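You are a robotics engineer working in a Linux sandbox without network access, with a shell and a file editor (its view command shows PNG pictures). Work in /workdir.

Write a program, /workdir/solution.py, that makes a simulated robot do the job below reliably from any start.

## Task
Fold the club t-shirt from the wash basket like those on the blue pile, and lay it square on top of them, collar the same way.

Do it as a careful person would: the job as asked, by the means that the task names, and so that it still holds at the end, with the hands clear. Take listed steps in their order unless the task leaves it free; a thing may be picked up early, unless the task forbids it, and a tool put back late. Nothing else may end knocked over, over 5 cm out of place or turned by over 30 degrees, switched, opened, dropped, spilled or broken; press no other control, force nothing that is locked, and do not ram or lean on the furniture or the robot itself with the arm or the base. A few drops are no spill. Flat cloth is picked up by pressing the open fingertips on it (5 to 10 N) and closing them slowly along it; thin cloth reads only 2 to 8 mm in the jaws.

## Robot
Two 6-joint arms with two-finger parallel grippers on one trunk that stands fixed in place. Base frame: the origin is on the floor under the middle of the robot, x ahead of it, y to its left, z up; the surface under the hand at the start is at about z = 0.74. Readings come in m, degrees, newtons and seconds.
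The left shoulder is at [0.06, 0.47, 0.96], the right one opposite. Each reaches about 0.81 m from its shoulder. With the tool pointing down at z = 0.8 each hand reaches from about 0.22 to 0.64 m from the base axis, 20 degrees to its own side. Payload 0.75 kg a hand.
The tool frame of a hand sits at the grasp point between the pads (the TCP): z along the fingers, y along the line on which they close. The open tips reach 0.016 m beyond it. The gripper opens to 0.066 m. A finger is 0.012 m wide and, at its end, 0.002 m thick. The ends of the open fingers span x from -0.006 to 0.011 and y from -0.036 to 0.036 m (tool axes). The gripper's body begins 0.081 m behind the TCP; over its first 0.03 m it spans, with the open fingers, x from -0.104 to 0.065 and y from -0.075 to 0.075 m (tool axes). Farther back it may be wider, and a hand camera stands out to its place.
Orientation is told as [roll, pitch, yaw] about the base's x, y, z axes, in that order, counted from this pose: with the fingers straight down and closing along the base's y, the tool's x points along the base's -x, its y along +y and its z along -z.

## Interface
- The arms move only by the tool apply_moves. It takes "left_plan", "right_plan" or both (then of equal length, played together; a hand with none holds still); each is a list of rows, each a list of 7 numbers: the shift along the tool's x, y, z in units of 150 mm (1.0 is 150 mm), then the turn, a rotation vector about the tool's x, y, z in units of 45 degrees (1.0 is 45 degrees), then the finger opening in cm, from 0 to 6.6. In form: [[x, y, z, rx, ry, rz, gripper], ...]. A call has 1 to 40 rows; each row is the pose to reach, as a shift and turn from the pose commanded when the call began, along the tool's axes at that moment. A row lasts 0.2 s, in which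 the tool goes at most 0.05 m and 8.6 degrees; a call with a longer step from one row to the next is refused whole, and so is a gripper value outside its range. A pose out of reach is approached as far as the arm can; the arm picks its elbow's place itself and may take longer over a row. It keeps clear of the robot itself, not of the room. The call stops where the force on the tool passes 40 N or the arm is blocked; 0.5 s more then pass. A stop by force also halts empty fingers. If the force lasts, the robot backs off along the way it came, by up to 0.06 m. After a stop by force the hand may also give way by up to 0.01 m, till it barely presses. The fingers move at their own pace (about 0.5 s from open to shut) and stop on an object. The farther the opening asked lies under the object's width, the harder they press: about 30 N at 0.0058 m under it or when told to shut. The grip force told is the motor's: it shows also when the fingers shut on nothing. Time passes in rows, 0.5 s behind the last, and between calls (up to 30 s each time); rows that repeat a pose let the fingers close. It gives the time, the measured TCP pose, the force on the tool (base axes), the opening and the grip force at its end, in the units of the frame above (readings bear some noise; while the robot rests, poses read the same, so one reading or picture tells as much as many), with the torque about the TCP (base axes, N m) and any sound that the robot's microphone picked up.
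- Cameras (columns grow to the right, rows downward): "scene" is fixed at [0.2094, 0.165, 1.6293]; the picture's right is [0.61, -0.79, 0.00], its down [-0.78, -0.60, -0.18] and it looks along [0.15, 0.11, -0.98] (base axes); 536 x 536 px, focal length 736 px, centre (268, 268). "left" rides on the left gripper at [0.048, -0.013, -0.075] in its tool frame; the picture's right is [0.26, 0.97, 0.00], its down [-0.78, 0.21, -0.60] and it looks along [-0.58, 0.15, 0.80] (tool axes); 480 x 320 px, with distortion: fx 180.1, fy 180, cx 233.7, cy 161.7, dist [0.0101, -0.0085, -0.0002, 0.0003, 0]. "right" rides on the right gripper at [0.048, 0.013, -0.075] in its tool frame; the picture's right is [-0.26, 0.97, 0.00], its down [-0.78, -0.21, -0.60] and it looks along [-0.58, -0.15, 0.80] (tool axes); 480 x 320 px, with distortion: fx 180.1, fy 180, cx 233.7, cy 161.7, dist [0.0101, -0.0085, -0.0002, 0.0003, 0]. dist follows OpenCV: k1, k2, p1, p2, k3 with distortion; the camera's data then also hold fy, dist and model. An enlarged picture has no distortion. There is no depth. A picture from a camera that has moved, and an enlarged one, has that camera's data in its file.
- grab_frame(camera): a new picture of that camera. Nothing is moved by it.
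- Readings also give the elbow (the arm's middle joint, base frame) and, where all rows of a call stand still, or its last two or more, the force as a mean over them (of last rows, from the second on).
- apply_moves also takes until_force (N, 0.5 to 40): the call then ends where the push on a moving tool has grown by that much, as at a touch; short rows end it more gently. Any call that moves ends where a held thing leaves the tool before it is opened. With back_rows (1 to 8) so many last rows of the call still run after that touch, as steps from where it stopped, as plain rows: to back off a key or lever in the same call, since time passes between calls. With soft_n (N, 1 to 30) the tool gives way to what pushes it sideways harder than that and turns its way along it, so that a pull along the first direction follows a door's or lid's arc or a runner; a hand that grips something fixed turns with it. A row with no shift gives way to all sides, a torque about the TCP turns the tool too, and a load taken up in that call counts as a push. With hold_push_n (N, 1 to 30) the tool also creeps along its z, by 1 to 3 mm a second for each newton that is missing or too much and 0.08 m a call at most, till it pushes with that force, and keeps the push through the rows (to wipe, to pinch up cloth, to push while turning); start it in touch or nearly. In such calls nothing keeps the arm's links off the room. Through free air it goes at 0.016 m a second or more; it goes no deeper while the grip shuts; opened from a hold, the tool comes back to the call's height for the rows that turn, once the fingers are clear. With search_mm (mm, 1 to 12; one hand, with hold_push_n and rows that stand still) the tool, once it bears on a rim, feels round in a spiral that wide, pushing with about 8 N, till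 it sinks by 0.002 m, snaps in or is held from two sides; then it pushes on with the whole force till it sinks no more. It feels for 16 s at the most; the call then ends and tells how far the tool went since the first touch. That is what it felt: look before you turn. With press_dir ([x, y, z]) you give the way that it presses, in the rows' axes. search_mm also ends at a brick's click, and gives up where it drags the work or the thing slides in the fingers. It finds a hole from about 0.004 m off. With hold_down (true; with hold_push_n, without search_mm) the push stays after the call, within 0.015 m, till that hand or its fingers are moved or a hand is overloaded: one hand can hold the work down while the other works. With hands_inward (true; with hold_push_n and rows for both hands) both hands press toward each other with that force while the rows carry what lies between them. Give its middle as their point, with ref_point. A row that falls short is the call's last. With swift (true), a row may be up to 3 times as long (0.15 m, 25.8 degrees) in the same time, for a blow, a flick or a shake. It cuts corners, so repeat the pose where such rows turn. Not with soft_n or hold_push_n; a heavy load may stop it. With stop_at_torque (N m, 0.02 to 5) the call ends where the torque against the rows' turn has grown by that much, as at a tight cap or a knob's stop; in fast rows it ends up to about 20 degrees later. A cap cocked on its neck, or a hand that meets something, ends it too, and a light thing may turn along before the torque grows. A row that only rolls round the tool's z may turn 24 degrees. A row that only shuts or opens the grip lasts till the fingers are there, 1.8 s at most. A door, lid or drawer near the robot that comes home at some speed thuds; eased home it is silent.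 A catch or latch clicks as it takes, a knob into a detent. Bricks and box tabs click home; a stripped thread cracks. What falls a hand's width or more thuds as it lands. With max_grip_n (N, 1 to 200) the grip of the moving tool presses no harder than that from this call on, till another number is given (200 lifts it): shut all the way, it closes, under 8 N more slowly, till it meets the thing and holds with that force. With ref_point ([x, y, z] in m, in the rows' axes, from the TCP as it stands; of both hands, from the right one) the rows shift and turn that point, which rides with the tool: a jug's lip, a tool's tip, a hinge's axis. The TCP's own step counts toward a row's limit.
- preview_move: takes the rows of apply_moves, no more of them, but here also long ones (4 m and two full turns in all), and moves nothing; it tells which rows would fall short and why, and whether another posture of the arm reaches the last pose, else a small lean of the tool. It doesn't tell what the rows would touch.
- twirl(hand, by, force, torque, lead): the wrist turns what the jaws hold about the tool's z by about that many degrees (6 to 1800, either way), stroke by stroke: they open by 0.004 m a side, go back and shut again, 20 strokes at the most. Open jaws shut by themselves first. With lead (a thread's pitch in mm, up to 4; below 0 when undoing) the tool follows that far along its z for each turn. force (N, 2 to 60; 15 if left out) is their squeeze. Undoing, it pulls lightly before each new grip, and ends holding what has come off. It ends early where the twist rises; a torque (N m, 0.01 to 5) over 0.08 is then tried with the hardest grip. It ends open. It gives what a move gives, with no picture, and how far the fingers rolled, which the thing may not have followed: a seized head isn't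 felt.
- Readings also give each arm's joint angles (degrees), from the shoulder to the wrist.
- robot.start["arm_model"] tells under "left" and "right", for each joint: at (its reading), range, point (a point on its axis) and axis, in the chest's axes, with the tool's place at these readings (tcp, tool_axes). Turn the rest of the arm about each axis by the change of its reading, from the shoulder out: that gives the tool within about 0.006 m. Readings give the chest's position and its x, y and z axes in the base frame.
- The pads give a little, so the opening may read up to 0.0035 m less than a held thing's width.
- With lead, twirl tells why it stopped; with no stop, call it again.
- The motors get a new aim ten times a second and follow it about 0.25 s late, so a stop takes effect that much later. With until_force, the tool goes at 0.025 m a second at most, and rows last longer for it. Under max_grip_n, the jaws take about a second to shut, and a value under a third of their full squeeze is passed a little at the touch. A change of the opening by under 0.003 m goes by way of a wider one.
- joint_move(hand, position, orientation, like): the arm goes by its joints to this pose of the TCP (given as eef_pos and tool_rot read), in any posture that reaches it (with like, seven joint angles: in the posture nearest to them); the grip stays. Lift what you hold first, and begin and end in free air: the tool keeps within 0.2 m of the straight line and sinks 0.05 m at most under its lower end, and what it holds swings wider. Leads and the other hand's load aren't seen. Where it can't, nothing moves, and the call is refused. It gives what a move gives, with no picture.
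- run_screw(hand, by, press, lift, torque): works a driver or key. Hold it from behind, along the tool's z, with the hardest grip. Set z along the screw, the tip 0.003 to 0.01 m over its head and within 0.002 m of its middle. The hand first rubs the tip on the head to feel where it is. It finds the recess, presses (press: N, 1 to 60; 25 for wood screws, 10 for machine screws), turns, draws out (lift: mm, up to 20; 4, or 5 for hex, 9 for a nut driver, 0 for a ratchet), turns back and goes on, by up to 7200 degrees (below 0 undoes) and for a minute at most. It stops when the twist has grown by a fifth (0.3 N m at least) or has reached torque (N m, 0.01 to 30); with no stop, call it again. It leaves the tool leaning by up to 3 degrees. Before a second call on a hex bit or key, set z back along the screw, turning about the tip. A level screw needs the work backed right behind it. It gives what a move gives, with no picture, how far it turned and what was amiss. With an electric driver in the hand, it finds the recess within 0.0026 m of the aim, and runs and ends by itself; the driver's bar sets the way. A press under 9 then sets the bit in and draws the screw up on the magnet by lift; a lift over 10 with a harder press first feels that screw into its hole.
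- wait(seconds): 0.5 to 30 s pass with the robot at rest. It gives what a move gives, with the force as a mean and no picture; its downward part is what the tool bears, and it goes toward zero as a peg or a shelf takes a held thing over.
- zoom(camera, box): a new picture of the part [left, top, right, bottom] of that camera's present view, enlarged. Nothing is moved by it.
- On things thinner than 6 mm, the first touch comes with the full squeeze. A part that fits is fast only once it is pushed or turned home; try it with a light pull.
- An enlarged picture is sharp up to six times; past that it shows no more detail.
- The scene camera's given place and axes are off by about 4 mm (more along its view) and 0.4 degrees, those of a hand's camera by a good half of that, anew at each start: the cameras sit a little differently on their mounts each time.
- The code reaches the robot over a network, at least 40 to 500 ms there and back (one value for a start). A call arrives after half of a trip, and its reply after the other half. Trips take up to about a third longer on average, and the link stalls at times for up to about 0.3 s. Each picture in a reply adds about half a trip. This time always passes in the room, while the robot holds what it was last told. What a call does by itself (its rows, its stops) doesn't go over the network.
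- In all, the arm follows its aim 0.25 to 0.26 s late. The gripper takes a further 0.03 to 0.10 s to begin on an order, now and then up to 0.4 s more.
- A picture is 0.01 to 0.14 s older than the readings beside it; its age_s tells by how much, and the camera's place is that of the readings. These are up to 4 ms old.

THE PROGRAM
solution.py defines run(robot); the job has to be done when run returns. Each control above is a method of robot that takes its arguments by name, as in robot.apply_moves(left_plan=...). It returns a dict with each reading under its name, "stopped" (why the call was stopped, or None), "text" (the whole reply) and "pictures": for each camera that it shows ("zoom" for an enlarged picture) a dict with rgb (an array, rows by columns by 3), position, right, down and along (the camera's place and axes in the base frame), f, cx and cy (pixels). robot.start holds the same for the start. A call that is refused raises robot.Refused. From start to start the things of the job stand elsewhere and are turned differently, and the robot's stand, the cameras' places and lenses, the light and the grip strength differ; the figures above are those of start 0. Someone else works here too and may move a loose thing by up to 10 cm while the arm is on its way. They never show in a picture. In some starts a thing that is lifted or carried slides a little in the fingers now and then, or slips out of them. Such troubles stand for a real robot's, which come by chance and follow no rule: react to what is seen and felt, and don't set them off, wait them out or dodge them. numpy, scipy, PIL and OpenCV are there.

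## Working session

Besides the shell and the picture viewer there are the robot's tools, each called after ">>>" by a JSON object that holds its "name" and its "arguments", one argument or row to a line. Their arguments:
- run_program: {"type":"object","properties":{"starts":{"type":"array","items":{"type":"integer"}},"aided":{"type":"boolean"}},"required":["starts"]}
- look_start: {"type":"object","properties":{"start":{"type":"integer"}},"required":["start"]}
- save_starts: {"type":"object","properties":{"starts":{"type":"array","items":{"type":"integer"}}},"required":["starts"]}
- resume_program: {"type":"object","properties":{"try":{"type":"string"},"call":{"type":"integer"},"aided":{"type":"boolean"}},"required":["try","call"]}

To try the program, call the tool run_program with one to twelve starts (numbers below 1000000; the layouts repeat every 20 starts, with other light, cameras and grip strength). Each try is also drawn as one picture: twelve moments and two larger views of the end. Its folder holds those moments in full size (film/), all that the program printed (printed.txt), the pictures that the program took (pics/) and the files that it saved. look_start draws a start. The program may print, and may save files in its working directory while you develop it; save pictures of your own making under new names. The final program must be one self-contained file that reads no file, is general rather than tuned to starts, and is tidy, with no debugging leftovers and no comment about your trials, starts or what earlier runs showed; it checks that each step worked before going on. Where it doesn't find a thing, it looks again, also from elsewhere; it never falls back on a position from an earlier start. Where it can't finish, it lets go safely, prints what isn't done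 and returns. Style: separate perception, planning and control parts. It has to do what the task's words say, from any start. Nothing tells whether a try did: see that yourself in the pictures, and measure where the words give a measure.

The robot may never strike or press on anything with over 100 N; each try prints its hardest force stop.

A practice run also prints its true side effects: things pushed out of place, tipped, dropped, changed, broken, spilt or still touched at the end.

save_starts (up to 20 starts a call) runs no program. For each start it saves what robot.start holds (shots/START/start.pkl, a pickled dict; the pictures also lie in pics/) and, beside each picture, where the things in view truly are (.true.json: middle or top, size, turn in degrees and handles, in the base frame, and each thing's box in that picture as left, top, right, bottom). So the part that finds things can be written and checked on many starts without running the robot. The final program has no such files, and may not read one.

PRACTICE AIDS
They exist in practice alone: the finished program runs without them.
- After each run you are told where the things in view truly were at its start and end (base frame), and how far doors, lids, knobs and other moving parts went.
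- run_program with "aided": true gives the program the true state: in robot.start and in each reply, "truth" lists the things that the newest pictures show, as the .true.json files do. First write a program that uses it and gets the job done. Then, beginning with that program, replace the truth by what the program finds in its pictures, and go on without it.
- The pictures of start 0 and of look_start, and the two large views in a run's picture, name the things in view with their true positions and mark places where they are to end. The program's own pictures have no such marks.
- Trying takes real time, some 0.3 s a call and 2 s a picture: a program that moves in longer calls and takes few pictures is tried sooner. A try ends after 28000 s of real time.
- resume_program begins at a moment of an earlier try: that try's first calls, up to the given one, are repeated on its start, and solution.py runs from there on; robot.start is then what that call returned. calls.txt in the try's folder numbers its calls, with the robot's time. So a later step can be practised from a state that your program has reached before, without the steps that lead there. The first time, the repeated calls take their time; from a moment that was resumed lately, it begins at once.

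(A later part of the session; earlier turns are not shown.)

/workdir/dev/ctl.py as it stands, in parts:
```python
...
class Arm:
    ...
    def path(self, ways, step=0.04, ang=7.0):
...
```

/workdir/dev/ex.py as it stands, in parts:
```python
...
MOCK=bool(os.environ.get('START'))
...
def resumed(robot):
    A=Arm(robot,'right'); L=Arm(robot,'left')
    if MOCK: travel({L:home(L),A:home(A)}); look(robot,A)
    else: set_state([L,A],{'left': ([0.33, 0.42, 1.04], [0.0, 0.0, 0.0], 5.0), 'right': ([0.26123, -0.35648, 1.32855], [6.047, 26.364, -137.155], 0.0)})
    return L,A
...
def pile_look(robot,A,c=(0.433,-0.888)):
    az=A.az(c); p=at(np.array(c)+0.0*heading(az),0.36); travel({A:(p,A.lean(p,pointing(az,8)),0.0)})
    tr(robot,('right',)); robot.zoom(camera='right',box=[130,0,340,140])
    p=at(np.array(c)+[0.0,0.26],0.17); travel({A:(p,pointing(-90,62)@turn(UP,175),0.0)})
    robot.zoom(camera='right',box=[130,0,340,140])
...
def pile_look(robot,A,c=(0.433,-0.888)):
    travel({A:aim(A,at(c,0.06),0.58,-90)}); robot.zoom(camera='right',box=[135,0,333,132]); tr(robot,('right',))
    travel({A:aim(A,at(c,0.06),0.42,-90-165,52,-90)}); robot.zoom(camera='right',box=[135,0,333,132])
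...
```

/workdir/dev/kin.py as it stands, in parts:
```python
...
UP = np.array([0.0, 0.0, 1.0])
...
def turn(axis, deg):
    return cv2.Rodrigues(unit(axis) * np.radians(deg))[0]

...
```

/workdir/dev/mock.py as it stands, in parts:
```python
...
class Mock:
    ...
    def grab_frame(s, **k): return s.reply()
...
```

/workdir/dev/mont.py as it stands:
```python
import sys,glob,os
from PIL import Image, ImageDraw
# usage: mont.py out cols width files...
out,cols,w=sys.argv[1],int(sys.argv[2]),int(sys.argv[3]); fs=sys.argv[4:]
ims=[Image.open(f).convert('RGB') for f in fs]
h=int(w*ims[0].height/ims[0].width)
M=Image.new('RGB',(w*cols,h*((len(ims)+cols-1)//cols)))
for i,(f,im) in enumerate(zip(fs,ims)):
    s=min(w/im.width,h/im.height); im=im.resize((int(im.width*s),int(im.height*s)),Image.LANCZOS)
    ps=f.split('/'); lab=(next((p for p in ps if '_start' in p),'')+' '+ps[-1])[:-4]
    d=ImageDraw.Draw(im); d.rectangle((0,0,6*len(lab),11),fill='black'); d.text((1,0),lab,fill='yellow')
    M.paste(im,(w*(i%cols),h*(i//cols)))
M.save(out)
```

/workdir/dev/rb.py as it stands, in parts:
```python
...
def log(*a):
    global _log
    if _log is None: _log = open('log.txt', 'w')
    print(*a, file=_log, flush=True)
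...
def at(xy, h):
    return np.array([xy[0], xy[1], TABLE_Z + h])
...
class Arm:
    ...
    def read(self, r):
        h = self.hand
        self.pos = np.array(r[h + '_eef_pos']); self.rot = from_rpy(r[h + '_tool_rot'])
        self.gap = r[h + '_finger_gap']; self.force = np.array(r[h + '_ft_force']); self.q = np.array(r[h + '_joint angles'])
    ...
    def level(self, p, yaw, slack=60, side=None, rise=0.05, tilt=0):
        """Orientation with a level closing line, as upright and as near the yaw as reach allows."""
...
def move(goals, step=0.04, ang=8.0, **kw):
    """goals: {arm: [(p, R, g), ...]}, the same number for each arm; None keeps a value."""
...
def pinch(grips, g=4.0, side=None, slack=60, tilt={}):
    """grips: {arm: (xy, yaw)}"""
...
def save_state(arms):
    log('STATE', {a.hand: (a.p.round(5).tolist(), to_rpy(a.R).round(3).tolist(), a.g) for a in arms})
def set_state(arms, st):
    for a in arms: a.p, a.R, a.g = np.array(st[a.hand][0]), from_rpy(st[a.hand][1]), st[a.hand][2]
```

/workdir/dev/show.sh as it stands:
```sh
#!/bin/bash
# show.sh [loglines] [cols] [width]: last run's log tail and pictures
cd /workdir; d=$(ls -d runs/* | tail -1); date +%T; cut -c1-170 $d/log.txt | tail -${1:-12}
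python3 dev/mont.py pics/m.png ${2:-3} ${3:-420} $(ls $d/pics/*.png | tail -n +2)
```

View /workdir/pics/m.png

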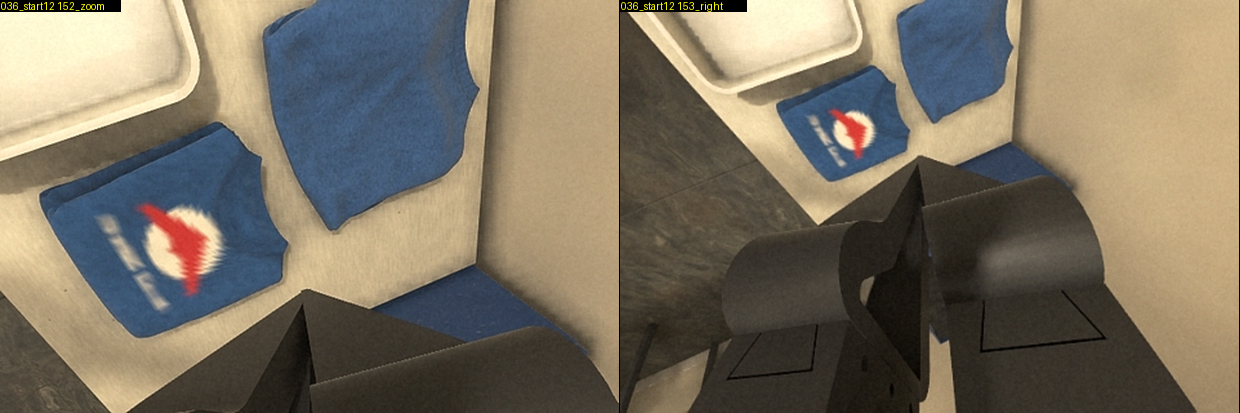

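```bash
cd /workdir && tail -1 runs/036_start12/calls.txt; cat > solution.py <<'E'
import sys; sys.path.insert(0,'/workdir/dev')
from ex import *
def run(robot):
    L,A=resumed(robot)
    if not MOCK: set_state([A],{'right': ([0.46102, -0.73965, 1.19357], [18.135, -12.67, -92.03], 0.0)})
    pinch({A:(np.array([0.602,-0.841]),-81)},5.0,slack=10); robot.grab_frame(camera='right')
    if A.gap<0.001: return
    def W(x,y,h,t): return (at([x,y],h),A.level(at([x,y],h),-90,0,side=-90,tilt=t))
    move({A:[(at([0.585,-0.86],0.13),),W(0.50,-0.90,0.13,25)]},step=0.025); robot.grab_frame(camera='right')
    move({A:[W(0.42,-0.90,0.11,10),W(0.37,-0.892,0.075,0)]},step=0.025); robot.grab_frame(camera='right')
    move({A:[(None,None,5.5),(A.p+0.1*UP,)]},step=0.025)
    pile_look(robot,A); save_state([L,A])
E
python3 -W ignore dev/mock.py 12; tail -8 /tmp/log.txt
```

```text
119 257.4 s grab_frame
12 ok 26
14.0 r [ 0.602 -0.841  0.744] e[0 0 0] F[0 0 0] tilt 34 gap 4.0 t0  
16.7 r [ 0.5  -0.9   0.87] e[0 0 0] F[0 0 0] tilt 24 gap 4.0 t0  
18.8 r [ 0.37  -0.892  0.815] e[0 0 0] F[0 0 0] tilt 0 gap 4.0 t0  
20.7 r [ 0.37  -0.892  0.915] e[0 0 0] F[0 0 0] tilt 0 gap 55.0 t0  
22.4 r [ 0.324 -0.74   1.266] e[0 0 0] F[0 0 0] tilt 20 gap 4.0 t0  
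 corners [[0.413, -0.168, 0.746], [0.409, -0.109, 0.745], [0.379, -0.053, 0.745], [0.48, -0.166, 0.745]] neck [0.428, -0.065, 0.769] open 0.2 top 0.845
25.5 r [ 0.434 -0.62   1.012] e[0 0 0] F[0 0 0] tilt 52 gap 4.0 t0  
STATE {'left': ([0.33, 0.42, 1.04], [0.0, 0.0, 0.0], 5.0), 'right': ([0.4339, -0.6199, 1.01176], [18.329, 49.567, 113.52], 0.0)}
```

>>> {"name": "resume_program", "arguments": {
  "try": "036_start12",
  "call": 119,
  "aided": true
}}

```text
start 12: the program ran to its end; ended at 284 s after 15 calls; force stops 0; side effects: none; picture: runs/037_start12/film.png
truly, at the start (base frame, m): blue club t-shirt middle [0.43, -0.129, 0.776], its own corners (two of the hem, then the upper outer ends) [[0.413, -0.168, 0.746], [0.409, -0.109, 0.745], [0.379, -0.053, 0.745], [0.48, -0.166, 0.745]], the middle of its top edge [0.428, -0.065, 0.769], 20% lying open; wash basket middle [0.421, -0.13, 0.77], turned -75.0 degrees
truly, at the end (base frame, m): blue club t-shirt middle [0.452, -0.884, 0.791], its own corners (two of the hem, then the upper outer ends) [[0.528, -0.947, 0.765], [0.526, -0.824, 0.763], [0.504, -0.879, 0.79], [0.508, -0.87, 0.794]], the middle of its top edge [0.536, -0.879, 0.747], 28% lying open; wash basket middle [0.392, -0.627, 0.77], turned -91.0 degrees; folded blue t-shirt middle [0.399, -0.887, 0.771], turned -91.0 degrees; folded blue t-shirt middle [0.406, -0.885, 0.75], turned -93.0 degrees
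```

```bash
cd /workdir && dev/show.sh 50 3 480
```

```text
00:25:32
259.4 r [ 0.602 -0.841  0.844] e[ -5   3 -14] F[-3  2  0] tilt 34 gap 50.2 t1 
260.9 r [ 0.602 -0.841  0.784] e[ -3   2 -10] F[1 0 1] tilt 34 gap 50.2 t2 
262.1 r [ 0.605 -0.843  0.766] e[-2  2 -6] F[-3  2  6] tilt 34 gap 50.0 t6 
267.9 r [ 0.605 -0.843  0.766] e[ 1  2 -5] F[-2  0  6] tilt 34 gap 7.5 t32 
271.0 r [ 0.5  -0.9   0.87] e[ -1   7 -29] F[ 1  0 -1] tilt 24 gap 7.1 t15 
273.6 r [ 0.37  -0.892  0.815] e[  7   6 -12] F[ 6 -3  4] tilt 0 gap 7.7 t16 
277.2 r [ 0.37  -0.892  0.915] e[ -3   7 -29] F[ 0 -1 -1] tilt 0 gap 54.6 t19 
279.1 r [ 0.324 -0.74   1.266] e[  1  -3 -19] F[0 1 0] tilt 20 gap 0.0 t1 
 corners [[0.528, -0.947, 0.765], [0.526, -0.824, 0.763], [0.504, -0.879, 0.79], [0.508, -0.87, 0.794]] neck [0.536, -0.879, 0.747] open 0.28 top 0.818
283.3 r [ 0.434 -0.62   1.012] e[-3  0 -7] F[-1  1  1] tilt 52 gap 0.0 t2 
STATE {'left': ([0.33, 0.42, 1.04], [0.0, 0.0, 0.0], 5.0), 'right': ([0.4339, -0.6199, 1.01176], [18.329, 49.567, 113.52], 0.0)}
```

View /workdir/pics/m.png

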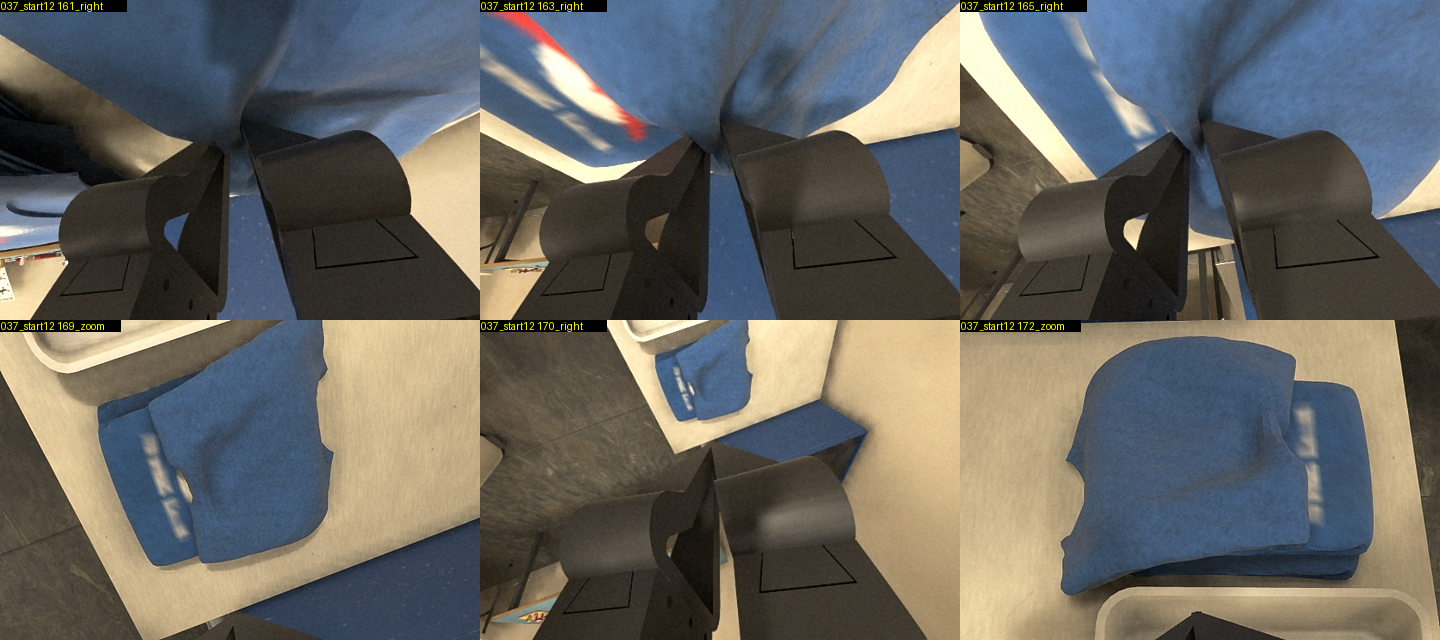

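```bash
cd /workdir && cat > solution.py <<'E'
import sys; sys.path.insert(0,'/workdir/dev')
from ex import *
def run(robot):
    L,A=resumed(robot)
    if not MOCK: set_state([A],{'right': ([0.46102, -0.73965, 1.19357], [18.135, -12.67, -92.03], 0.0)})
    pinch({A:(np.array([0.591,-0.843]),-81)},4.0,slack=10); robot.grab_frame(camera='right')
    if A.gap<0.001: return
    def W(x,y,h,t): return (at([x,y],h),A.level(at([x,y],h),-90,0,side=-90,tilt=t))
    move({A:[(at([0.58,-0.86],0.15),),W(0.49,-0.90,0.15,25)]},step=0.025); robot.grab_frame(camera='right')
    move({A:[W(0.40,-0.90,0.125,10),W(0.328,-0.895,0.095,0),W(0.328,-0.895,0.08,0)]},step=0.025); robot.grab_frame(camera='right')
    move({A:[(None,None,4.5),(A.p+0.1*UP,)]},step=0.025)
    pile_look(robot,A); save_state([L,A])
E
python3 -W ignore dev/mock.py 12
```

```text
12 ok 26
```

>>> {"name": "resume_program", "arguments": {
  "try": "036_start12",
  "call": 119,
  "aided": true
}}

```text
start 12: the program ran to its end; ended at 279 s after 15 calls; force stops 0; side effects: none; picture: runs/038_start12/film.png
truly, at the start (base frame, m): blue club t-shirt middle [0.43, -0.129, 0.776], its own corners (two of the hem, then the upper outer ends) [[0.413, -0.168, 0.746], [0.409, -0.109, 0.745], [0.379, -0.053, 0.745], [0.48, -0.166, 0.745]], the middle of its top edge [0.428, -0.065, 0.769], 20% lying open; wash basket middle [0.421, -0.13, 0.77], turned -75.0 degrees
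truly, at the end (base frame, m): blue club t-shirt middle [0.42, -0.888, 0.793], its own corners (two of the hem, then the upper outer ends) [[0.504, -0.954, 0.789], [0.51, -0.833, 0.787], [0.472, -0.884, 0.797], [0.475, -0.877, 0.801]], the middle of its top edge [0.519, -0.883, 0.77], 30% lying open; wash basket middle [0.392, -0.627, 0.77], turned -91.0 degrees; folded blue t-shirt middle [0.399, -0.891, 0.771], turned -89.0 degrees; folded blue t-shirt middle [0.416, -0.886, 0.75], turned -92.0 degrees
```

```bash
cd /workdir && dev/show.sh 50 3 480
```

```text
00:27:51
259.4 r [ 0.591 -0.843  0.844] e[ -5   3 -15] F[-3  2  0] tilt 28 gap 39.9 t1 
260.9 r [ 0.591 -0.843  0.784] e[ -3   2 -11] F[0 0 1] tilt 28 gap 39.9 t2 
262.1 r [ 0.594 -0.845  0.766] e[-1  3 -7] F[-4  2  5] tilt 28 gap 39.8 t4 
263.3 r [ 0.594 -0.845  0.766] e[ 1  3 -6] F[-4  4  6] tilt 28 gap 3.9 t6 
266.5 r [ 0.49 -0.9   0.89] e[  2   7 -28] F[ 4 -2  0] tilt 24 gap 3.7 t16 
269.6 r [ 0.328 -0.895  0.82 ] e[ 1  4 -9] F[0 0 1] tilt 0 gap 3.7 t22 
272.3 r [ 0.328 -0.895  0.92 ] e[ -3   7 -28] F[ 0 -1 -1] tilt 0 gap 44.9 t12 
274.1 r [ 0.324 -0.74   1.266] e[  1  -3 -20] F[-1  1  0] tilt 20 gap 0.0 t1 
 corners [[0.504, -0.954, 0.789], [0.51, -0.833, 0.787], [0.472, -0.884, 0.797], [0.475, -0.877, 0.801]] neck [0.519, -0.883, 0.77] open 0.3 top 0.815
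278.2 r [ 0.434 -0.62   1.012] e[-3  0 -6] F[0 0 0] tilt 52 gap 0.0 t2 
STATE {'left': ([0.33, 0.42, 1.04], [0.0, 0.0, 0.0], 5.0), 'right': ([0.4339, -0.6199, 1.01176], [18.329, 49.567, 113.52], 0.0)}
```

View /workdir/pics/m.png

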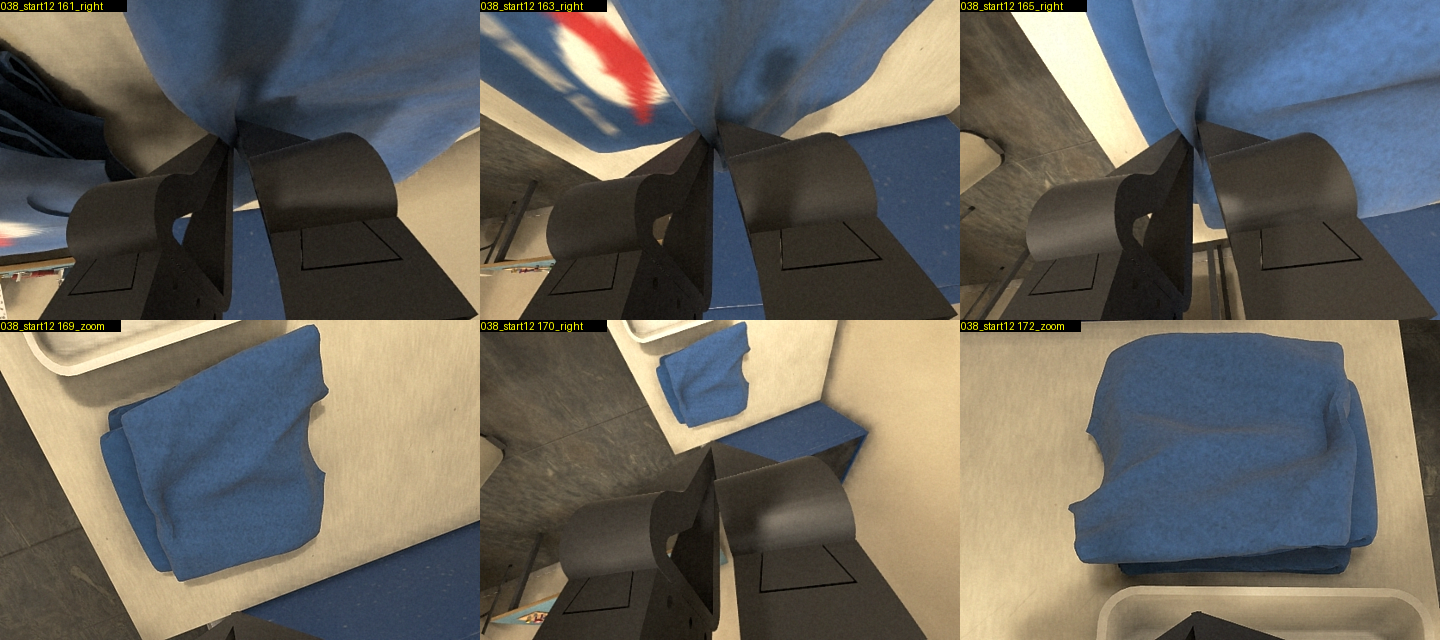

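```bash
cd /workdir && cat > solution.py <<'E'
import sys; sys.path.insert(0,'/workdir/dev')
from ex import *
def pl(robot):
    r=robot.grab_frame(camera='right'); log([(t['name'][:6],t['centre']) for t in r['truth']])
def run(robot):
    L,A=resumed(robot)
    if not MOCK: set_state([A],{'right': ([0.46102, -0.73965, 1.19357], [18.135, -12.67, -92.03], 0.0)})
    pinch({A:(np.array([0.591,-0.843]),-81)},4.0,slack=10); pl(robot)
    def W(x,y,h,t): return (at([x,y],h),A.level(at([x,y],h),-90,0,side=-90,tilt=t))
    for w in [(at([0.59,-0.85],0.15),),(at([0.55,-0.87],0.15),),W(0.51,-0.89,0.15,25),W(0.46,-0.90,0.14,20),W(0.40,-0.90,0.125,10),W(0.36,-0.90,0.11,5),W(0.328,-0.895,0.095,0)]:
        move({A:[w]},step=0.025); pl(robot)
E
python3 -W ignore dev/mock.py 12
```

```text
12 ok 23
```

>>> {"name": "resume_program", "arguments": {
  "try": "036_start12",
  "call": 119,
  "aided": true
}}

```text
start 12: the program ran to its end; ended at 277 s after 19 calls; force stops 0; side effects: club shirt is still touched; picture: runs/039_start12/film.png
truly, at the start (base frame, m): blue club t-shirt middle [0.43, -0.129, 0.776], its own corners (two of the hem, then the upper outer ends) [[0.413, -0.168, 0.746], [0.409, -0.109, 0.745], [0.379, -0.053, 0.745], [0.48, -0.166, 0.745]], the middle of its top edge [0.428, -0.065, 0.769], 20% lying open; wash basket middle [0.421, -0.13, 0.77], turned -75.0 degrees
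truly, at the end (base frame, m): blue club t-shirt middle [0.421, -0.885, 0.793], its own corners (two of the hem, then the upper outer ends) [[0.506, -0.946, 0.789], [0.509, -0.83, 0.784], [0.473, -0.88, 0.799], [0.475, -0.872, 0.805]], the middle of its top edge [0.511, -0.886, 0.772], 29% lying open; folded blue t-shirt middle [0.393, -0.894, 0.771], turned -89.0 degrees; wash basket middle [0.392, -0.627, 0.77], turned -91.0 degrees
```

```bash
cd /workdir && dev/show.sh 50 4 360
```

```text
00:30:36
259.4 r [ 0.591 -0.843  0.844] e[ -5   3 -15] F[-3  2  0] tilt 28 gap 39.9 t1 
260.9 r [ 0.591 -0.843  0.784] e[ -3   2 -10] F[0 0 1] tilt 28 gap 39.9 t2 
262.1 r [ 0.594 -0.845  0.766] e[-1  3 -7] F[-4  2  5] tilt 28 gap 39.8 t5 
263.3 r [ 0.594 -0.845  0.766] e[ 1  3 -6] F[-4  3  6] tilt 28 gap 3.9 t6 
[('blue c', [0.674, -0.832, 0.752]), ('folded', [0.432, -0.888, 0.771]), ('folded', [0.43, -0.885, 0.75]), ('wash b', [0.392, -0.627, 0.77])]
265.5 r [ 0.59 -0.85  0.89] e[ -3   9 -37] F[ 0  0 -1] tilt 28 gap 3.9 t10 
[('blue c', [0.643, -0.835, 0.775]), ('folded', [0.432, -0.888, 0.771]), ('folded', [0.43, -0.885, 0.75]), ('wash b', [0.392, -0.627, 0.77])]
267.2 r [ 0.55 -0.87  0.89] e[ -5   5 -30] F[ 3 -3 -1] tilt 28 gap 3.9 t6 
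[('blue c', [0.595, -0.855, 0.777]), ('folded', [0.432, -0.888, 0.771]), ('wash b', [0.392, -0.627, 0.77])]
269.0 r [ 0.51 -0.89  0.89] e[ -2   6 -16] F[-3  2  0] tilt 24 gap 3.7 t7 
[('blue c', [0.563, -0.876, 0.788]), ('folded', [0.432, -0.888, 0.771]), ('wash b', [0.392, -0.627, 0.77])]
270.9 r [ 0.46 -0.9   0.88] e[ -1   7 -26] F[ 4 -2  0] tilt 20 gap 3.7 t8 
[('blue c', [0.536, -0.888, 0.786]), ('folded', [0.426, -0.89, 0.771]), ('wash b', [0.392, -0.627, 0.77])]
272.8 r [ 0.4   -0.9    0.865] e[  1   6 -27] F[ 2 -2  0] tilt 10 gap 3.7 t11 
[('blue c', [0.488, -0.89, 0.79]), ('folded', [0.402, -0.893, 0.771]), ('wash b', [0.392, -0.627, 0.77])]
274.4 r [ 0.36 -0.9   0.85] e[  0   6 -24] F[ 2 -2 -1] tilt 4 gap 3.7 t8 
[('blue c', [0.449, -0.889, 0.792]), ('folded', [0.394, -0.894, 0.771]), ('wash b', [0.392, -0.627, 0.77])]
276.2 r [ 0.328 -0.895  0.835] e[  1   7 -23] F[ 3 -2 -1] tilt 0 gap 3.7 t8 
[('blue c', [0.421, -0.885, 0.793]), ('folded', [0.394, -0.894, 0.771]), ('wash b', [0.392, -0.627, 0.77])]
```

View /workdir/pics/m.png

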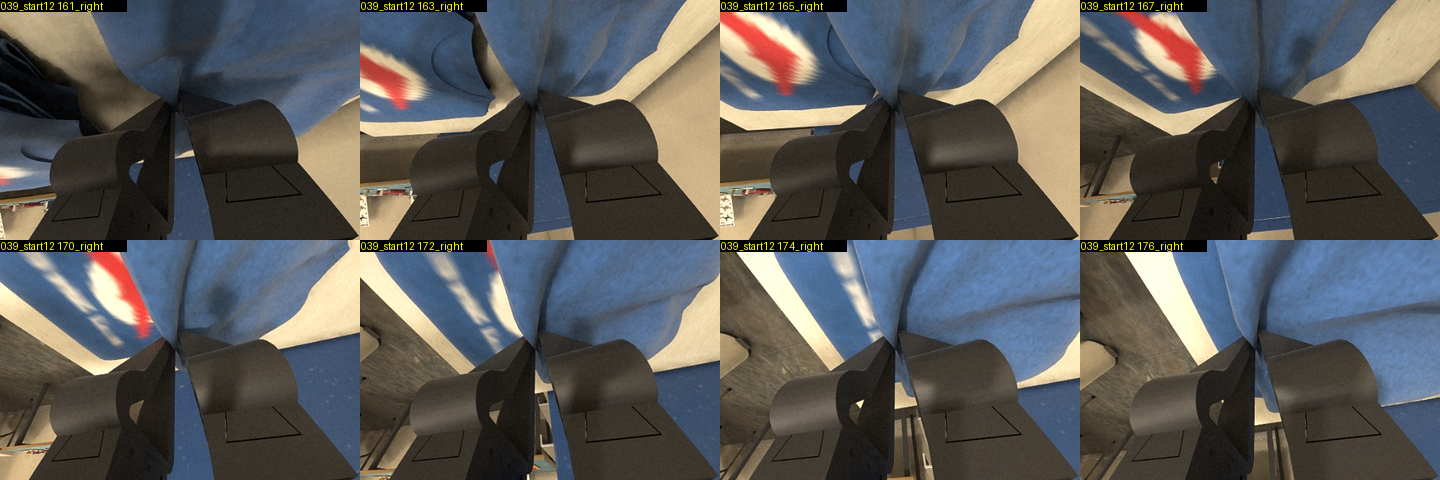

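```bash
cd /workdir && cat > solution.py <<'E'
import sys; sys.path.insert(0,'/workdir/dev')
from ex import *
def pl(robot):
    r=robot.grab_frame(camera='right'); log([(t['name'][:6],t['centre']) for t in r['truth']])
def run(robot):
    L,A=resumed(robot)
    if not MOCK: set_state([A],{'right': ([0.46102, -0.73965, 1.19357], [18.135, -12.67, -92.03], 0.0)})
    pinch({A:(np.array([0.594,-0.843]),-81)},4.0,slack=10); pl(robot)
    def W(x,y,h,t): return (at([x,y],h),A.level(at([x,y],h),-90,0,side=-90,tilt=t))
    move({A:[(at([0.60,-0.86],0.15),),(at([0.57,-0.89],0.215),),W(0.49,-0.90,0.21,25),W(0.40,-0.90,0.16,10),W(0.335,-0.895,0.095,0),W(0.335,-0.895,0.08,0)]},step=0.025); pl(robot)
    move({A:[(None,None,4.5),(A.p+0.1*UP,)]},step=0.025)
    pile_look(robot,A); save_state([L,A])
E
python3 -W ignore dev/mock.py 12
```

```text
12 ok 26
```

>>> {"name": "resume_program", "arguments": {
  "try": "036_start12",
  "call": 119,
  "aided": true
}}

```text
start 12: the program ran to its end; ended at 280 s after 13 calls; force stops 0; side effects: none; picture: runs/040_start12/film.png
truly, at the start (base frame, m): blue club t-shirt middle [0.43, -0.129, 0.776], its own corners (two of the hem, then the upper outer ends) [[0.413, -0.168, 0.746], [0.409, -0.109, 0.745], [0.379, -0.053, 0.745], [0.48, -0.166, 0.745]], the middle of its top edge [0.428, -0.065, 0.769], 20% lying open; wash basket middle [0.421, -0.13, 0.77], turned -75.0 degrees
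truly, at the end (base frame, m): blue club t-shirt middle [0.431, -0.888, 0.797], its own corners (two of the hem, then the upper outer ends) [[0.513, -0.935, 0.791], [0.531, -0.849, 0.783], [0.481, -0.875, 0.817], [0.481, -0.869, 0.822]], the middle of its top edge [0.535, -0.87, 0.811], 27% lying open; wash basket middle [0.392, -0.627, 0.77], turned -91.0 degrees; folded blue t-shirt middle [0.432, -0.888, 0.771], turned -89.0 degrees; folded blue t-shirt middle [0.431, -0.885, 0.75], turned -91.0 degrees
```

```bash
cd /workdir && dev/show.sh 50 3 480
```

```text
00:33:03
259.4 r [ 0.594 -0.843  0.844] e[ -5   3 -14] F[-3  2  1] tilt 30 gap 39.9 t1 
260.9 r [ 0.594 -0.843  0.784] e[ -3   2 -10] F[0 0 1] tilt 30 gap 39.9 t2 
262.1 r [ 0.597 -0.845  0.766] e[-2  1 -6] F[-4  2  5] tilt 30 gap 39.9 t5 
264.3 r [ 0.597 -0.845  0.766] e[ 2  1 -6] F[0 1 6] tilt 30 gap 3.7 t11 
[('blue c', [0.676, -0.832, 0.752]), ('folded', [0.432, -0.888, 0.771]), ('folded', [0.431, -0.885, 0.75]), ('wash b', [0.392, -0.627, 0.77])]
270.4 r [ 0.335 -0.895  0.82 ] e[ 1  5 -9] F[0 0 1] tilt 0 gap 3.6 t34 
[('blue c', [0.43, -0.889, 0.797]), ('folded', [0.432, -0.888, 0.771]), ('folded', [0.431, -0.885, 0.75]), ('wash b', [0.392, -0.627, 0.77])]
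273.1 r [ 0.335 -0.895  0.92 ] e[ -3   7 -28] F[ 0  1 -2] tilt 0 gap 44.9 t17 
275.0 r [ 0.324 -0.74   1.266] e[ -1  -6 -20] F[ 1 -1  1] tilt 20 gap 0.0 t1 
 corners [[0.513, -0.935, 0.791], [0.531, -0.849, 0.783], [0.481, -0.875, 0.817], [0.481, -0.869, 0.822]] neck [0.535, -0.87, 0.811] open 0.27 top 0.83
279.1 r [ 0.434 -0.62   1.012] e[-1 -1 -4] F[0 0 1] tilt 52 gap 0.0 t2 
STATE {'left': ([0.33, 0.42, 1.04], [0.0, 0.0, 0.0], 5.0), 'right': ([0.4339, -0.6199, 1.01176], [18.329, 49.567, 113.52], 0.0)}
```

View /workdir/pics/m.png

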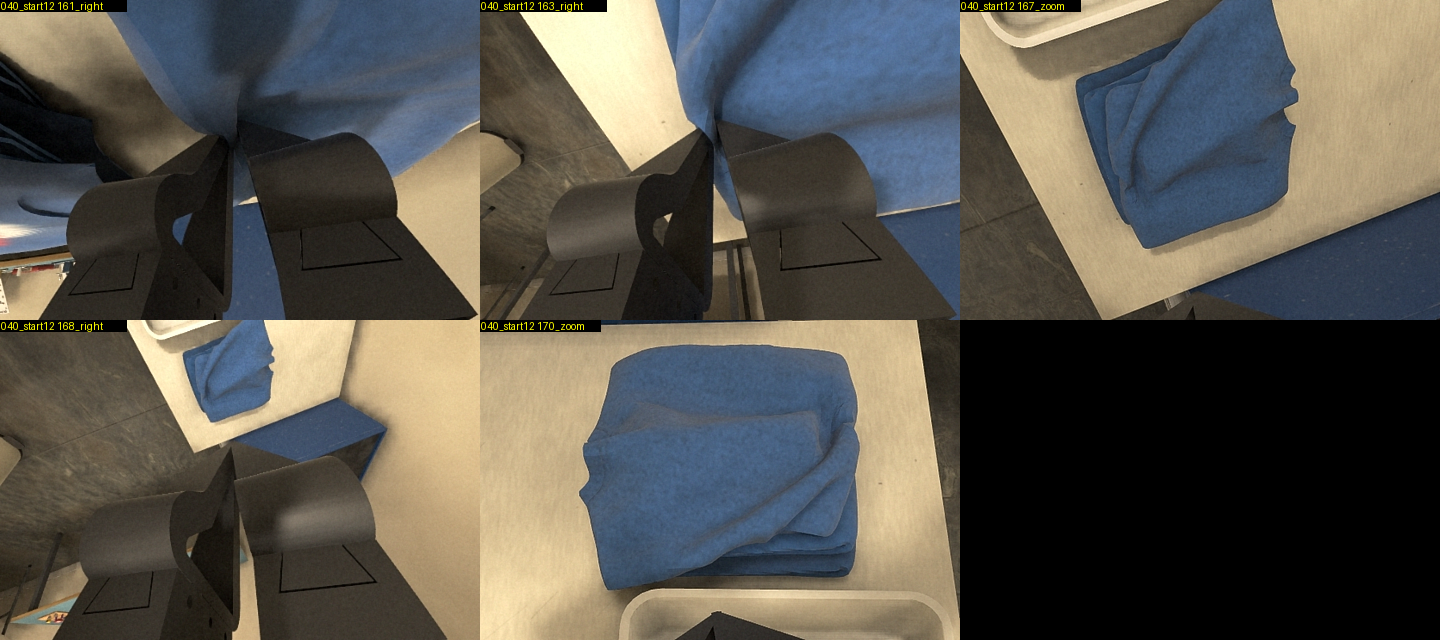

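```bash
cd /workdir
cat > solution.py <<'E'
import sys; sys.path.insert(0,'/workdir/dev')
from ex import *
def pl(robot):
    r=robot.grab_frame(camera='right'); log([(t['name'][:6],t['centre']) for t in r['truth']])
def run(robot):
    L,A=resumed(robot)
    if not MOCK: set_state([A],{'right': ([0.46102, -0.73965, 1.19357], [18.135, -12.67, -92.03], 0.0)})
    pinch({A:(np.array([0.602,-0.842]),-81)},5.0,slack=10); pl(robot)
    def W(x,y,h,t,r=0): return (at([x,y],h),turn([0,1,0],r)@A.level(at([x,y],h),-90,0,side=-90,tilt=t))
    move({A:[(at([0.585,-0.86],0.13),),W(0.52,-0.895,0.16,25),W(0.44,-0.90,0.175,10,20),W(0.38,-0.90,0.14,0,20),W(0.33,-0.895,0.10,0,10),W(0.33,-0.895,0.08,0)]},step=0.035); pl(robot)
    move({A:[(None,None,5.5),(A.p+0.1*UP,)]},step=0.025)
    pile_look(robot,A); save_state([L,A])
E
python3 -W ignore dev/mock.py 12
```

```text
12 ok 25
```

>>> {"name": "resume_program", "arguments": {
  "try": "036_start12",
  "call": 119,
  "aided": true
}}

```text
start 12: the program ran to its end; ended at 282 s after 13 calls; force stops 0; side effects: none; picture: runs/041_start12/film.png
truly, at the start (base frame, m): blue club t-shirt middle [0.43, -0.129, 0.776], its own corners (two of the hem, then the upper outer ends) [[0.413, -0.168, 0.746], [0.409, -0.109, 0.745], [0.379, -0.053, 0.745], [0.48, -0.166, 0.745]], the middle of its top edge [0.428, -0.065, 0.769], 20% lying open; wash basket middle [0.421, -0.13, 0.77], turned -75.0 degrees
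truly, at the end (base frame, m): blue club t-shirt middle [0.402, -0.881, 0.795], its own corners (two of the hem, then the upper outer ends) [[0.49, -0.935, 0.791], [0.487, -0.819, 0.79], [0.451, -0.874, 0.806], [0.454, -0.867, 0.809]], the middle of its top edge [0.501, -0.873, 0.783], 29% lying open; wash basket middle [0.392, -0.627, 0.77], turned -91.0 degrees; folded blue t-shirt middle [0.433, -0.888, 0.771], turned -89.0 degrees; folded blue t-shirt middle [0.431, -0.885, 0.75], turned -91.0 degrees
```

```bash
cd /workdir && dev/show.sh 50 3 480
```

```text
00:36:00
259.4 r [ 0.602 -0.842  0.844] e[ -4   3 -13] F[-2  2  1] tilt 34 gap 50.2 t1 
260.9 r [ 0.602 -0.842  0.784] e[ -3   2 -11] F[0 0 1] tilt 34 gap 50.2 t2 
262.1 r [ 0.605 -0.844  0.766] e[-1  2 -6] F[-4  2  5] tilt 34 gap 50.0 t6 
267.9 r [ 0.605 -0.844  0.766] e[ 1  2 -6] F[-1  1  5] tilt 34 gap 7.5 t36 
[('blue c', [0.673, -0.833, 0.752]), ('folded', [0.433, -0.888, 0.771]), ('folded', [0.431, -0.885, 0.75]), ('wash b', [0.392, -0.627, 0.77])]
272.5 r [ 0.33  -0.895  0.82 ] e[ -3   5 -18] F[ 0 -2  2] tilt 0 gap 7.1 t28 
[('blue c', [0.401, -0.881, 0.795]), ('wash b', [0.392, -0.627, 0.77])]
275.3 r [ 0.33  -0.895  0.92 ] e[ -3   6 -28] F[ 0  1 -1] tilt 0 gap 55.3 t13 
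277.1 r [ 0.324 -0.74   1.266] e[ -1  -6 -21] F[ 0  0 -1] tilt 20 gap 0.0 t1 
 corners [[0.49, -0.935, 0.791], [0.487, -0.819, 0.79], [0.451, -0.874, 0.806], [0.454, -0.867, 0.809]] neck [0.501, -0.873, 0.783] open 0.29 top 0.818
281.4 r [ 0.434 -0.62   1.012] e[-1  0 -4] F[0 0 1] tilt 52 gap 0.0 t2 
STATE {'left': ([0.33, 0.42, 1.04], [0.0, 0.0, 0.0], 5.0), 'right': ([0.4339, -0.6199, 1.01176], [18.329, 49.567, 113.52], 0.0)}
```

View /workdir/pics/m.png

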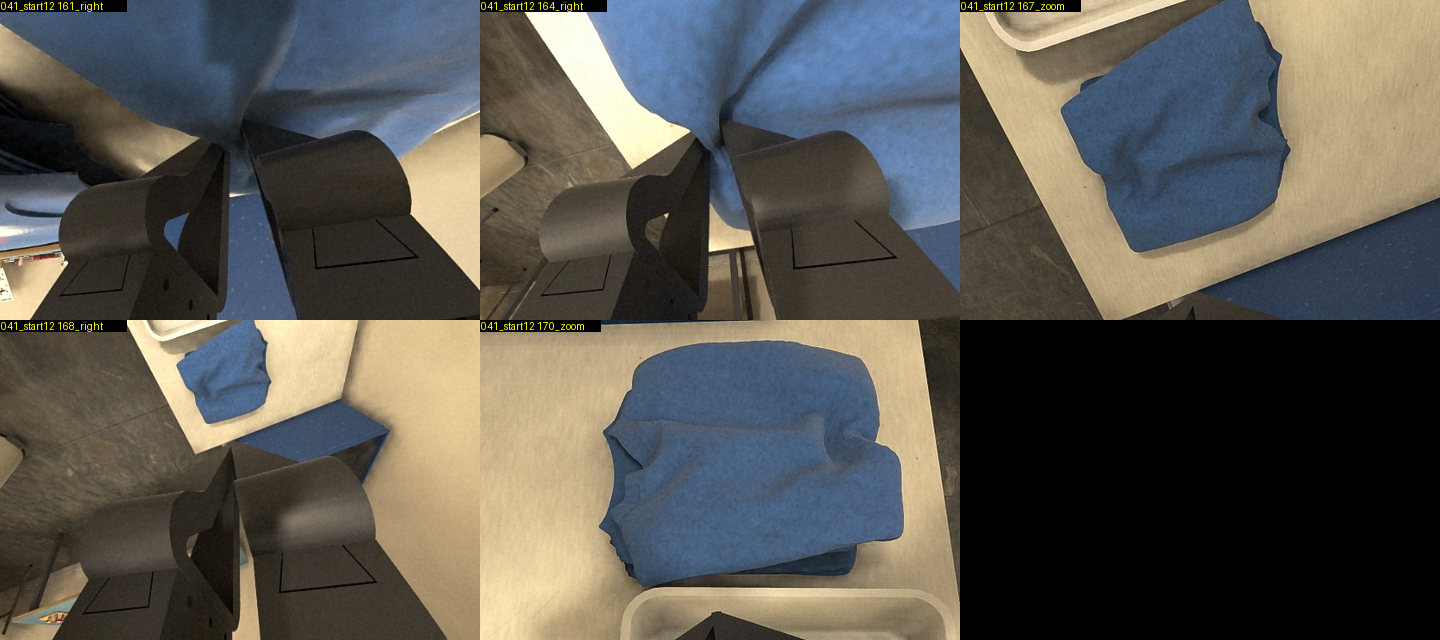

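```bash
cd /workdir && python3 - <<'E'
import re
s=open('solution.py').read()
a=s.index("    move({A:[(at([0.585"); b=s.index("    move({A:[(None,None,5.5)")
s=s[:a]+"    move({A:[(at([0.59,-0.86],0.125),),W(0.52,-0.895,0.125,25),W(0.44,-0.905,0.118,10),W(0.345,-0.90,0.105,0),W(0.345,-0.90,0.085,0)]},step=0.04); pl(robot)\n"+s[b:]
open('solution.py','w').write(s)
E
python3 -W ignore dev/mock.py 12
```

```text
12 ok 24
```

>>> {"name": "resume_program", "arguments": {
  "try": "036_start12",
  "call": 119,
  "aided": true
}}

```text
start 12: the program ran to its end; ended at 281 s after 13 calls; force stops 0; side effects: none; picture: runs/042_start12/film.png
truly, at the start (base frame, m): blue club t-shirt middle [0.43, -0.129, 0.776], its own corners (two of the hem, then the upper outer ends) [[0.413, -0.168, 0.746], [0.409, -0.109, 0.745], [0.379, -0.053, 0.745], [0.48, -0.166, 0.745]], the middle of its top edge [0.428, -0.065, 0.769], 20% lying open; wash basket middle [0.421, -0.13, 0.77], turned -75.0 degrees
truly, at the end (base frame, m): blue club t-shirt middle [0.419, -0.881, 0.796], its own corners (two of the hem, then the upper outer ends) [[0.506, -0.941, 0.791], [0.498, -0.808, 0.79], [0.466, -0.871, 0.792], [0.469, -0.864, 0.796]], the middle of its top edge [0.532, -0.867, 0.783], 29% lying open; wash basket middle [0.392, -0.627, 0.77], turned -91.0 degrees; folded blue t-shirt middle [0.422, -0.89, 0.771], turned -89.0 degrees; folded blue t-shirt middle [0.427, -0.886, 0.75], turned -92.0 degrees
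```

```bash
cd /workdir && dev/show.sh 50 3 480
```

```text
00:38:23
259.4 r [ 0.602 -0.842  0.844] e[ -4   3 -14] F[-2  2  1] tilt 34 gap 50.2 t1 
260.9 r [ 0.602 -0.842  0.784] e[ -3   2 -10] F[0 0 1] tilt 34 gap 50.2 t2 
262.1 r [ 0.605 -0.844  0.766] e[-2  2 -6] F[-4  2  5] tilt 34 gap 50.0 t6 
268.0 r [ 0.605 -0.844  0.766] e[ 2  2 -6] F[0 1 6] tilt 34 gap 7.3 t27 
[('blue c', [0.674, -0.833, 0.752]), ('folded', [0.433, -0.888, 0.771]), ('folded', [0.431, -0.885, 0.75]), ('wash b', [0.392, -0.627, 0.77])]
271.9 r [ 0.345 -0.9    0.825] e[  1   4 -12] F[1 0 1] tilt 0 gap 7.1 t23 
[('blue c', [0.419, -0.882, 0.797]), ('folded', [0.422, -0.89, 0.771]), ('wash b', [0.392, -0.627, 0.77])]
274.6 r [ 0.345 -0.9    0.925] e[ -2   6 -29] F[ 2  0 -2] tilt 0 gap 55.3 t12 
276.4 r [ 0.324 -0.74   1.266] e[ -1  -6 -20] F[ 0 -1  0] tilt 20 gap 0.0 t2 
 corners [[0.506, -0.941, 0.791], [0.498, -0.808, 0.79], [0.466, -0.871, 0.792], [0.469, -0.864, 0.796]] neck [0.532, -0.867, 0.783] open 0.29 top 0.827
280.5 r [ 0.434 -0.62   1.012] e[-1  0 -4] F[0 0 1] tilt 52 gap 0.0 t3 
STATE {'left': ([0.33, 0.42, 1.04], [0.0, 0.0, 0.0], 5.0), 'right': ([0.4339, -0.6199, 1.01176], [18.329, 49.567, 113.52], 0.0)}
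```

View /workdir/pics/m.png

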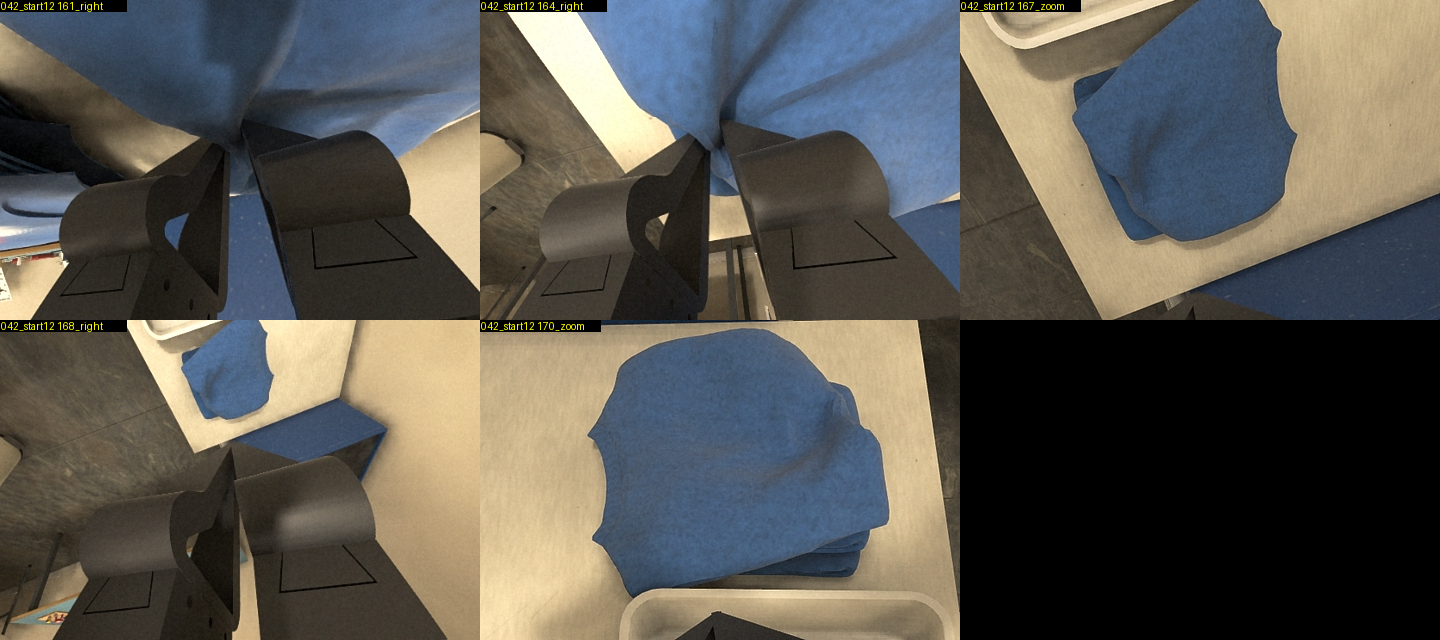

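```bash
cd /workdir && cat > solution.py <<'E'
import sys; sys.path.insert(0,'/workdir/dev')
from ex import *
def pl(robot):
    r=robot.grab_frame(camera='right'); log([(t['name'][:6],t['centre']) for t in r['truth']])
def run(robot):
    L,A=resumed(robot)
    if not MOCK: set_state([A],{'right': ([0.46102, -0.73965, 1.19357], [18.135, -12.67, -92.03], 0.0)})
    pinch({A:(np.array([0.597,-0.836]),-81)},4.5,slack=10); pl(robot)
    R=turn(UP,-9)@A.R
    def W(x,y,h): return (at([x,y+0.009],h),R)
    move({A:[W(0.585,-0.87,0.135),W(0.53,-0.905,0.145),W(0.45,-0.91,0.15),W(0.39,-0.905,0.13),W(0.342,-0.90,0.10),W(0.342,-0.90,0.082)]},step=0.04); pl(robot)
    move({A:[(None,None,5.5),(A.p+0.1*UP,)]},step=0.025)
    pile_look(robot,A); save_state([L,A])
E
python3 -W ignore dev/mock.py 12
```

```text
12 ok 24
```

>>> {"name": "resume_program", "arguments": {
  "try": "036_start12",
  "call": 119,
  "aided": true
}}

```text
start 12: the program ran to its end; ended at 277 s after 13 calls; force stops 0; side effects: none; picture: runs/043_start12/film.png
truly, at the start (base frame, m): blue club t-shirt middle [0.43, -0.129, 0.776], its own corners (two of the hem, then the upper outer ends) [[0.413, -0.168, 0.746], [0.409, -0.109, 0.745], [0.379, -0.053, 0.745], [0.48, -0.166, 0.745]], the middle of its top edge [0.428, -0.065, 0.769], 20% lying open; wash basket middle [0.421, -0.13, 0.77], turned -75.0 degrees
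truly, at the end (base frame, m): blue club t-shirt middle [0.427, -0.887, 0.794], its own corners (two of the hem, then the upper outer ends) [[0.519, -0.942, 0.791], [0.508, -0.816, 0.792], [0.479, -0.877, 0.798], [0.48, -0.869, 0.801]], the middle of its top edge [0.532, -0.869, 0.783], 31% lying open; wash basket middle [0.392, -0.627, 0.77], turned -91.0 degrees; folded blue t-shirt middle [0.432, -0.888, 0.771], turned -89.0 degrees; folded blue t-shirt middle [0.431, -0.885, 0.75], turned -91.0 degrees
```

```bash
cd /workdir && dev/show.sh 50 3 480
```

```text
00:41:02
259.4 r [ 0.597 -0.836  0.844] e[ -5   3 -15] F[-3  3  0] tilt 30 gap 45.2 t1 
260.9 r [ 0.597 -0.836  0.784] e[ -3   2 -10] F[0 0 1] tilt 30 gap 45.2 t2 
262.1 r [ 0.6   -0.838  0.766] e[-1  2 -6] F[-4  2  6] tilt 30 gap 44.9 t7 
264.1 r [ 0.6   -0.838  0.766] e[ 1  2 -5] F[-2  2  5] tilt 30 gap 5.8 t12 
[('blue c', [0.675, -0.832, 0.752]), ('folded', [0.433, -0.888, 0.771]), ('folded', [0.431, -0.885, 0.75]), ('wash b', [0.392, -0.627, 0.77])]
267.9 r [ 0.342 -0.891  0.822] e[ 2  4 -8] F[1 0 1] tilt 30 gap 5.6 t29 
[('blue c', [0.427, -0.887, 0.794]), ('wash b', [0.392, -0.627, 0.77])]
270.6 r [ 0.342 -0.891  0.922] e[ -4   6 -27] F[ 0  1 -2] tilt 30 gap 54.7 t14 
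272.4 r [ 0.324 -0.74   1.266] e[ -1  -7 -22] F[ 0  0 -1] tilt 20 gap 0.0 t2 
 corners [[0.519, -0.942, 0.791], [0.508, -0.816, 0.792], [0.479, -0.877, 0.798], [0.48, -0.869, 0.801]] neck [0.532, -0.869, 0.783] open 0.31 top 0.815
276.5 r [ 0.434 -0.62   1.012] e[-1  0 -4] F[0 0 1] tilt 52 gap 0.0 t2 
STATE {'left': ([0.33, 0.42, 1.04], [0.0, 0.0, 0.0], 5.0), 'right': ([0.4339, -0.6199, 1.01176], [18.329, 49.567, 113.52], 0.0)}
```

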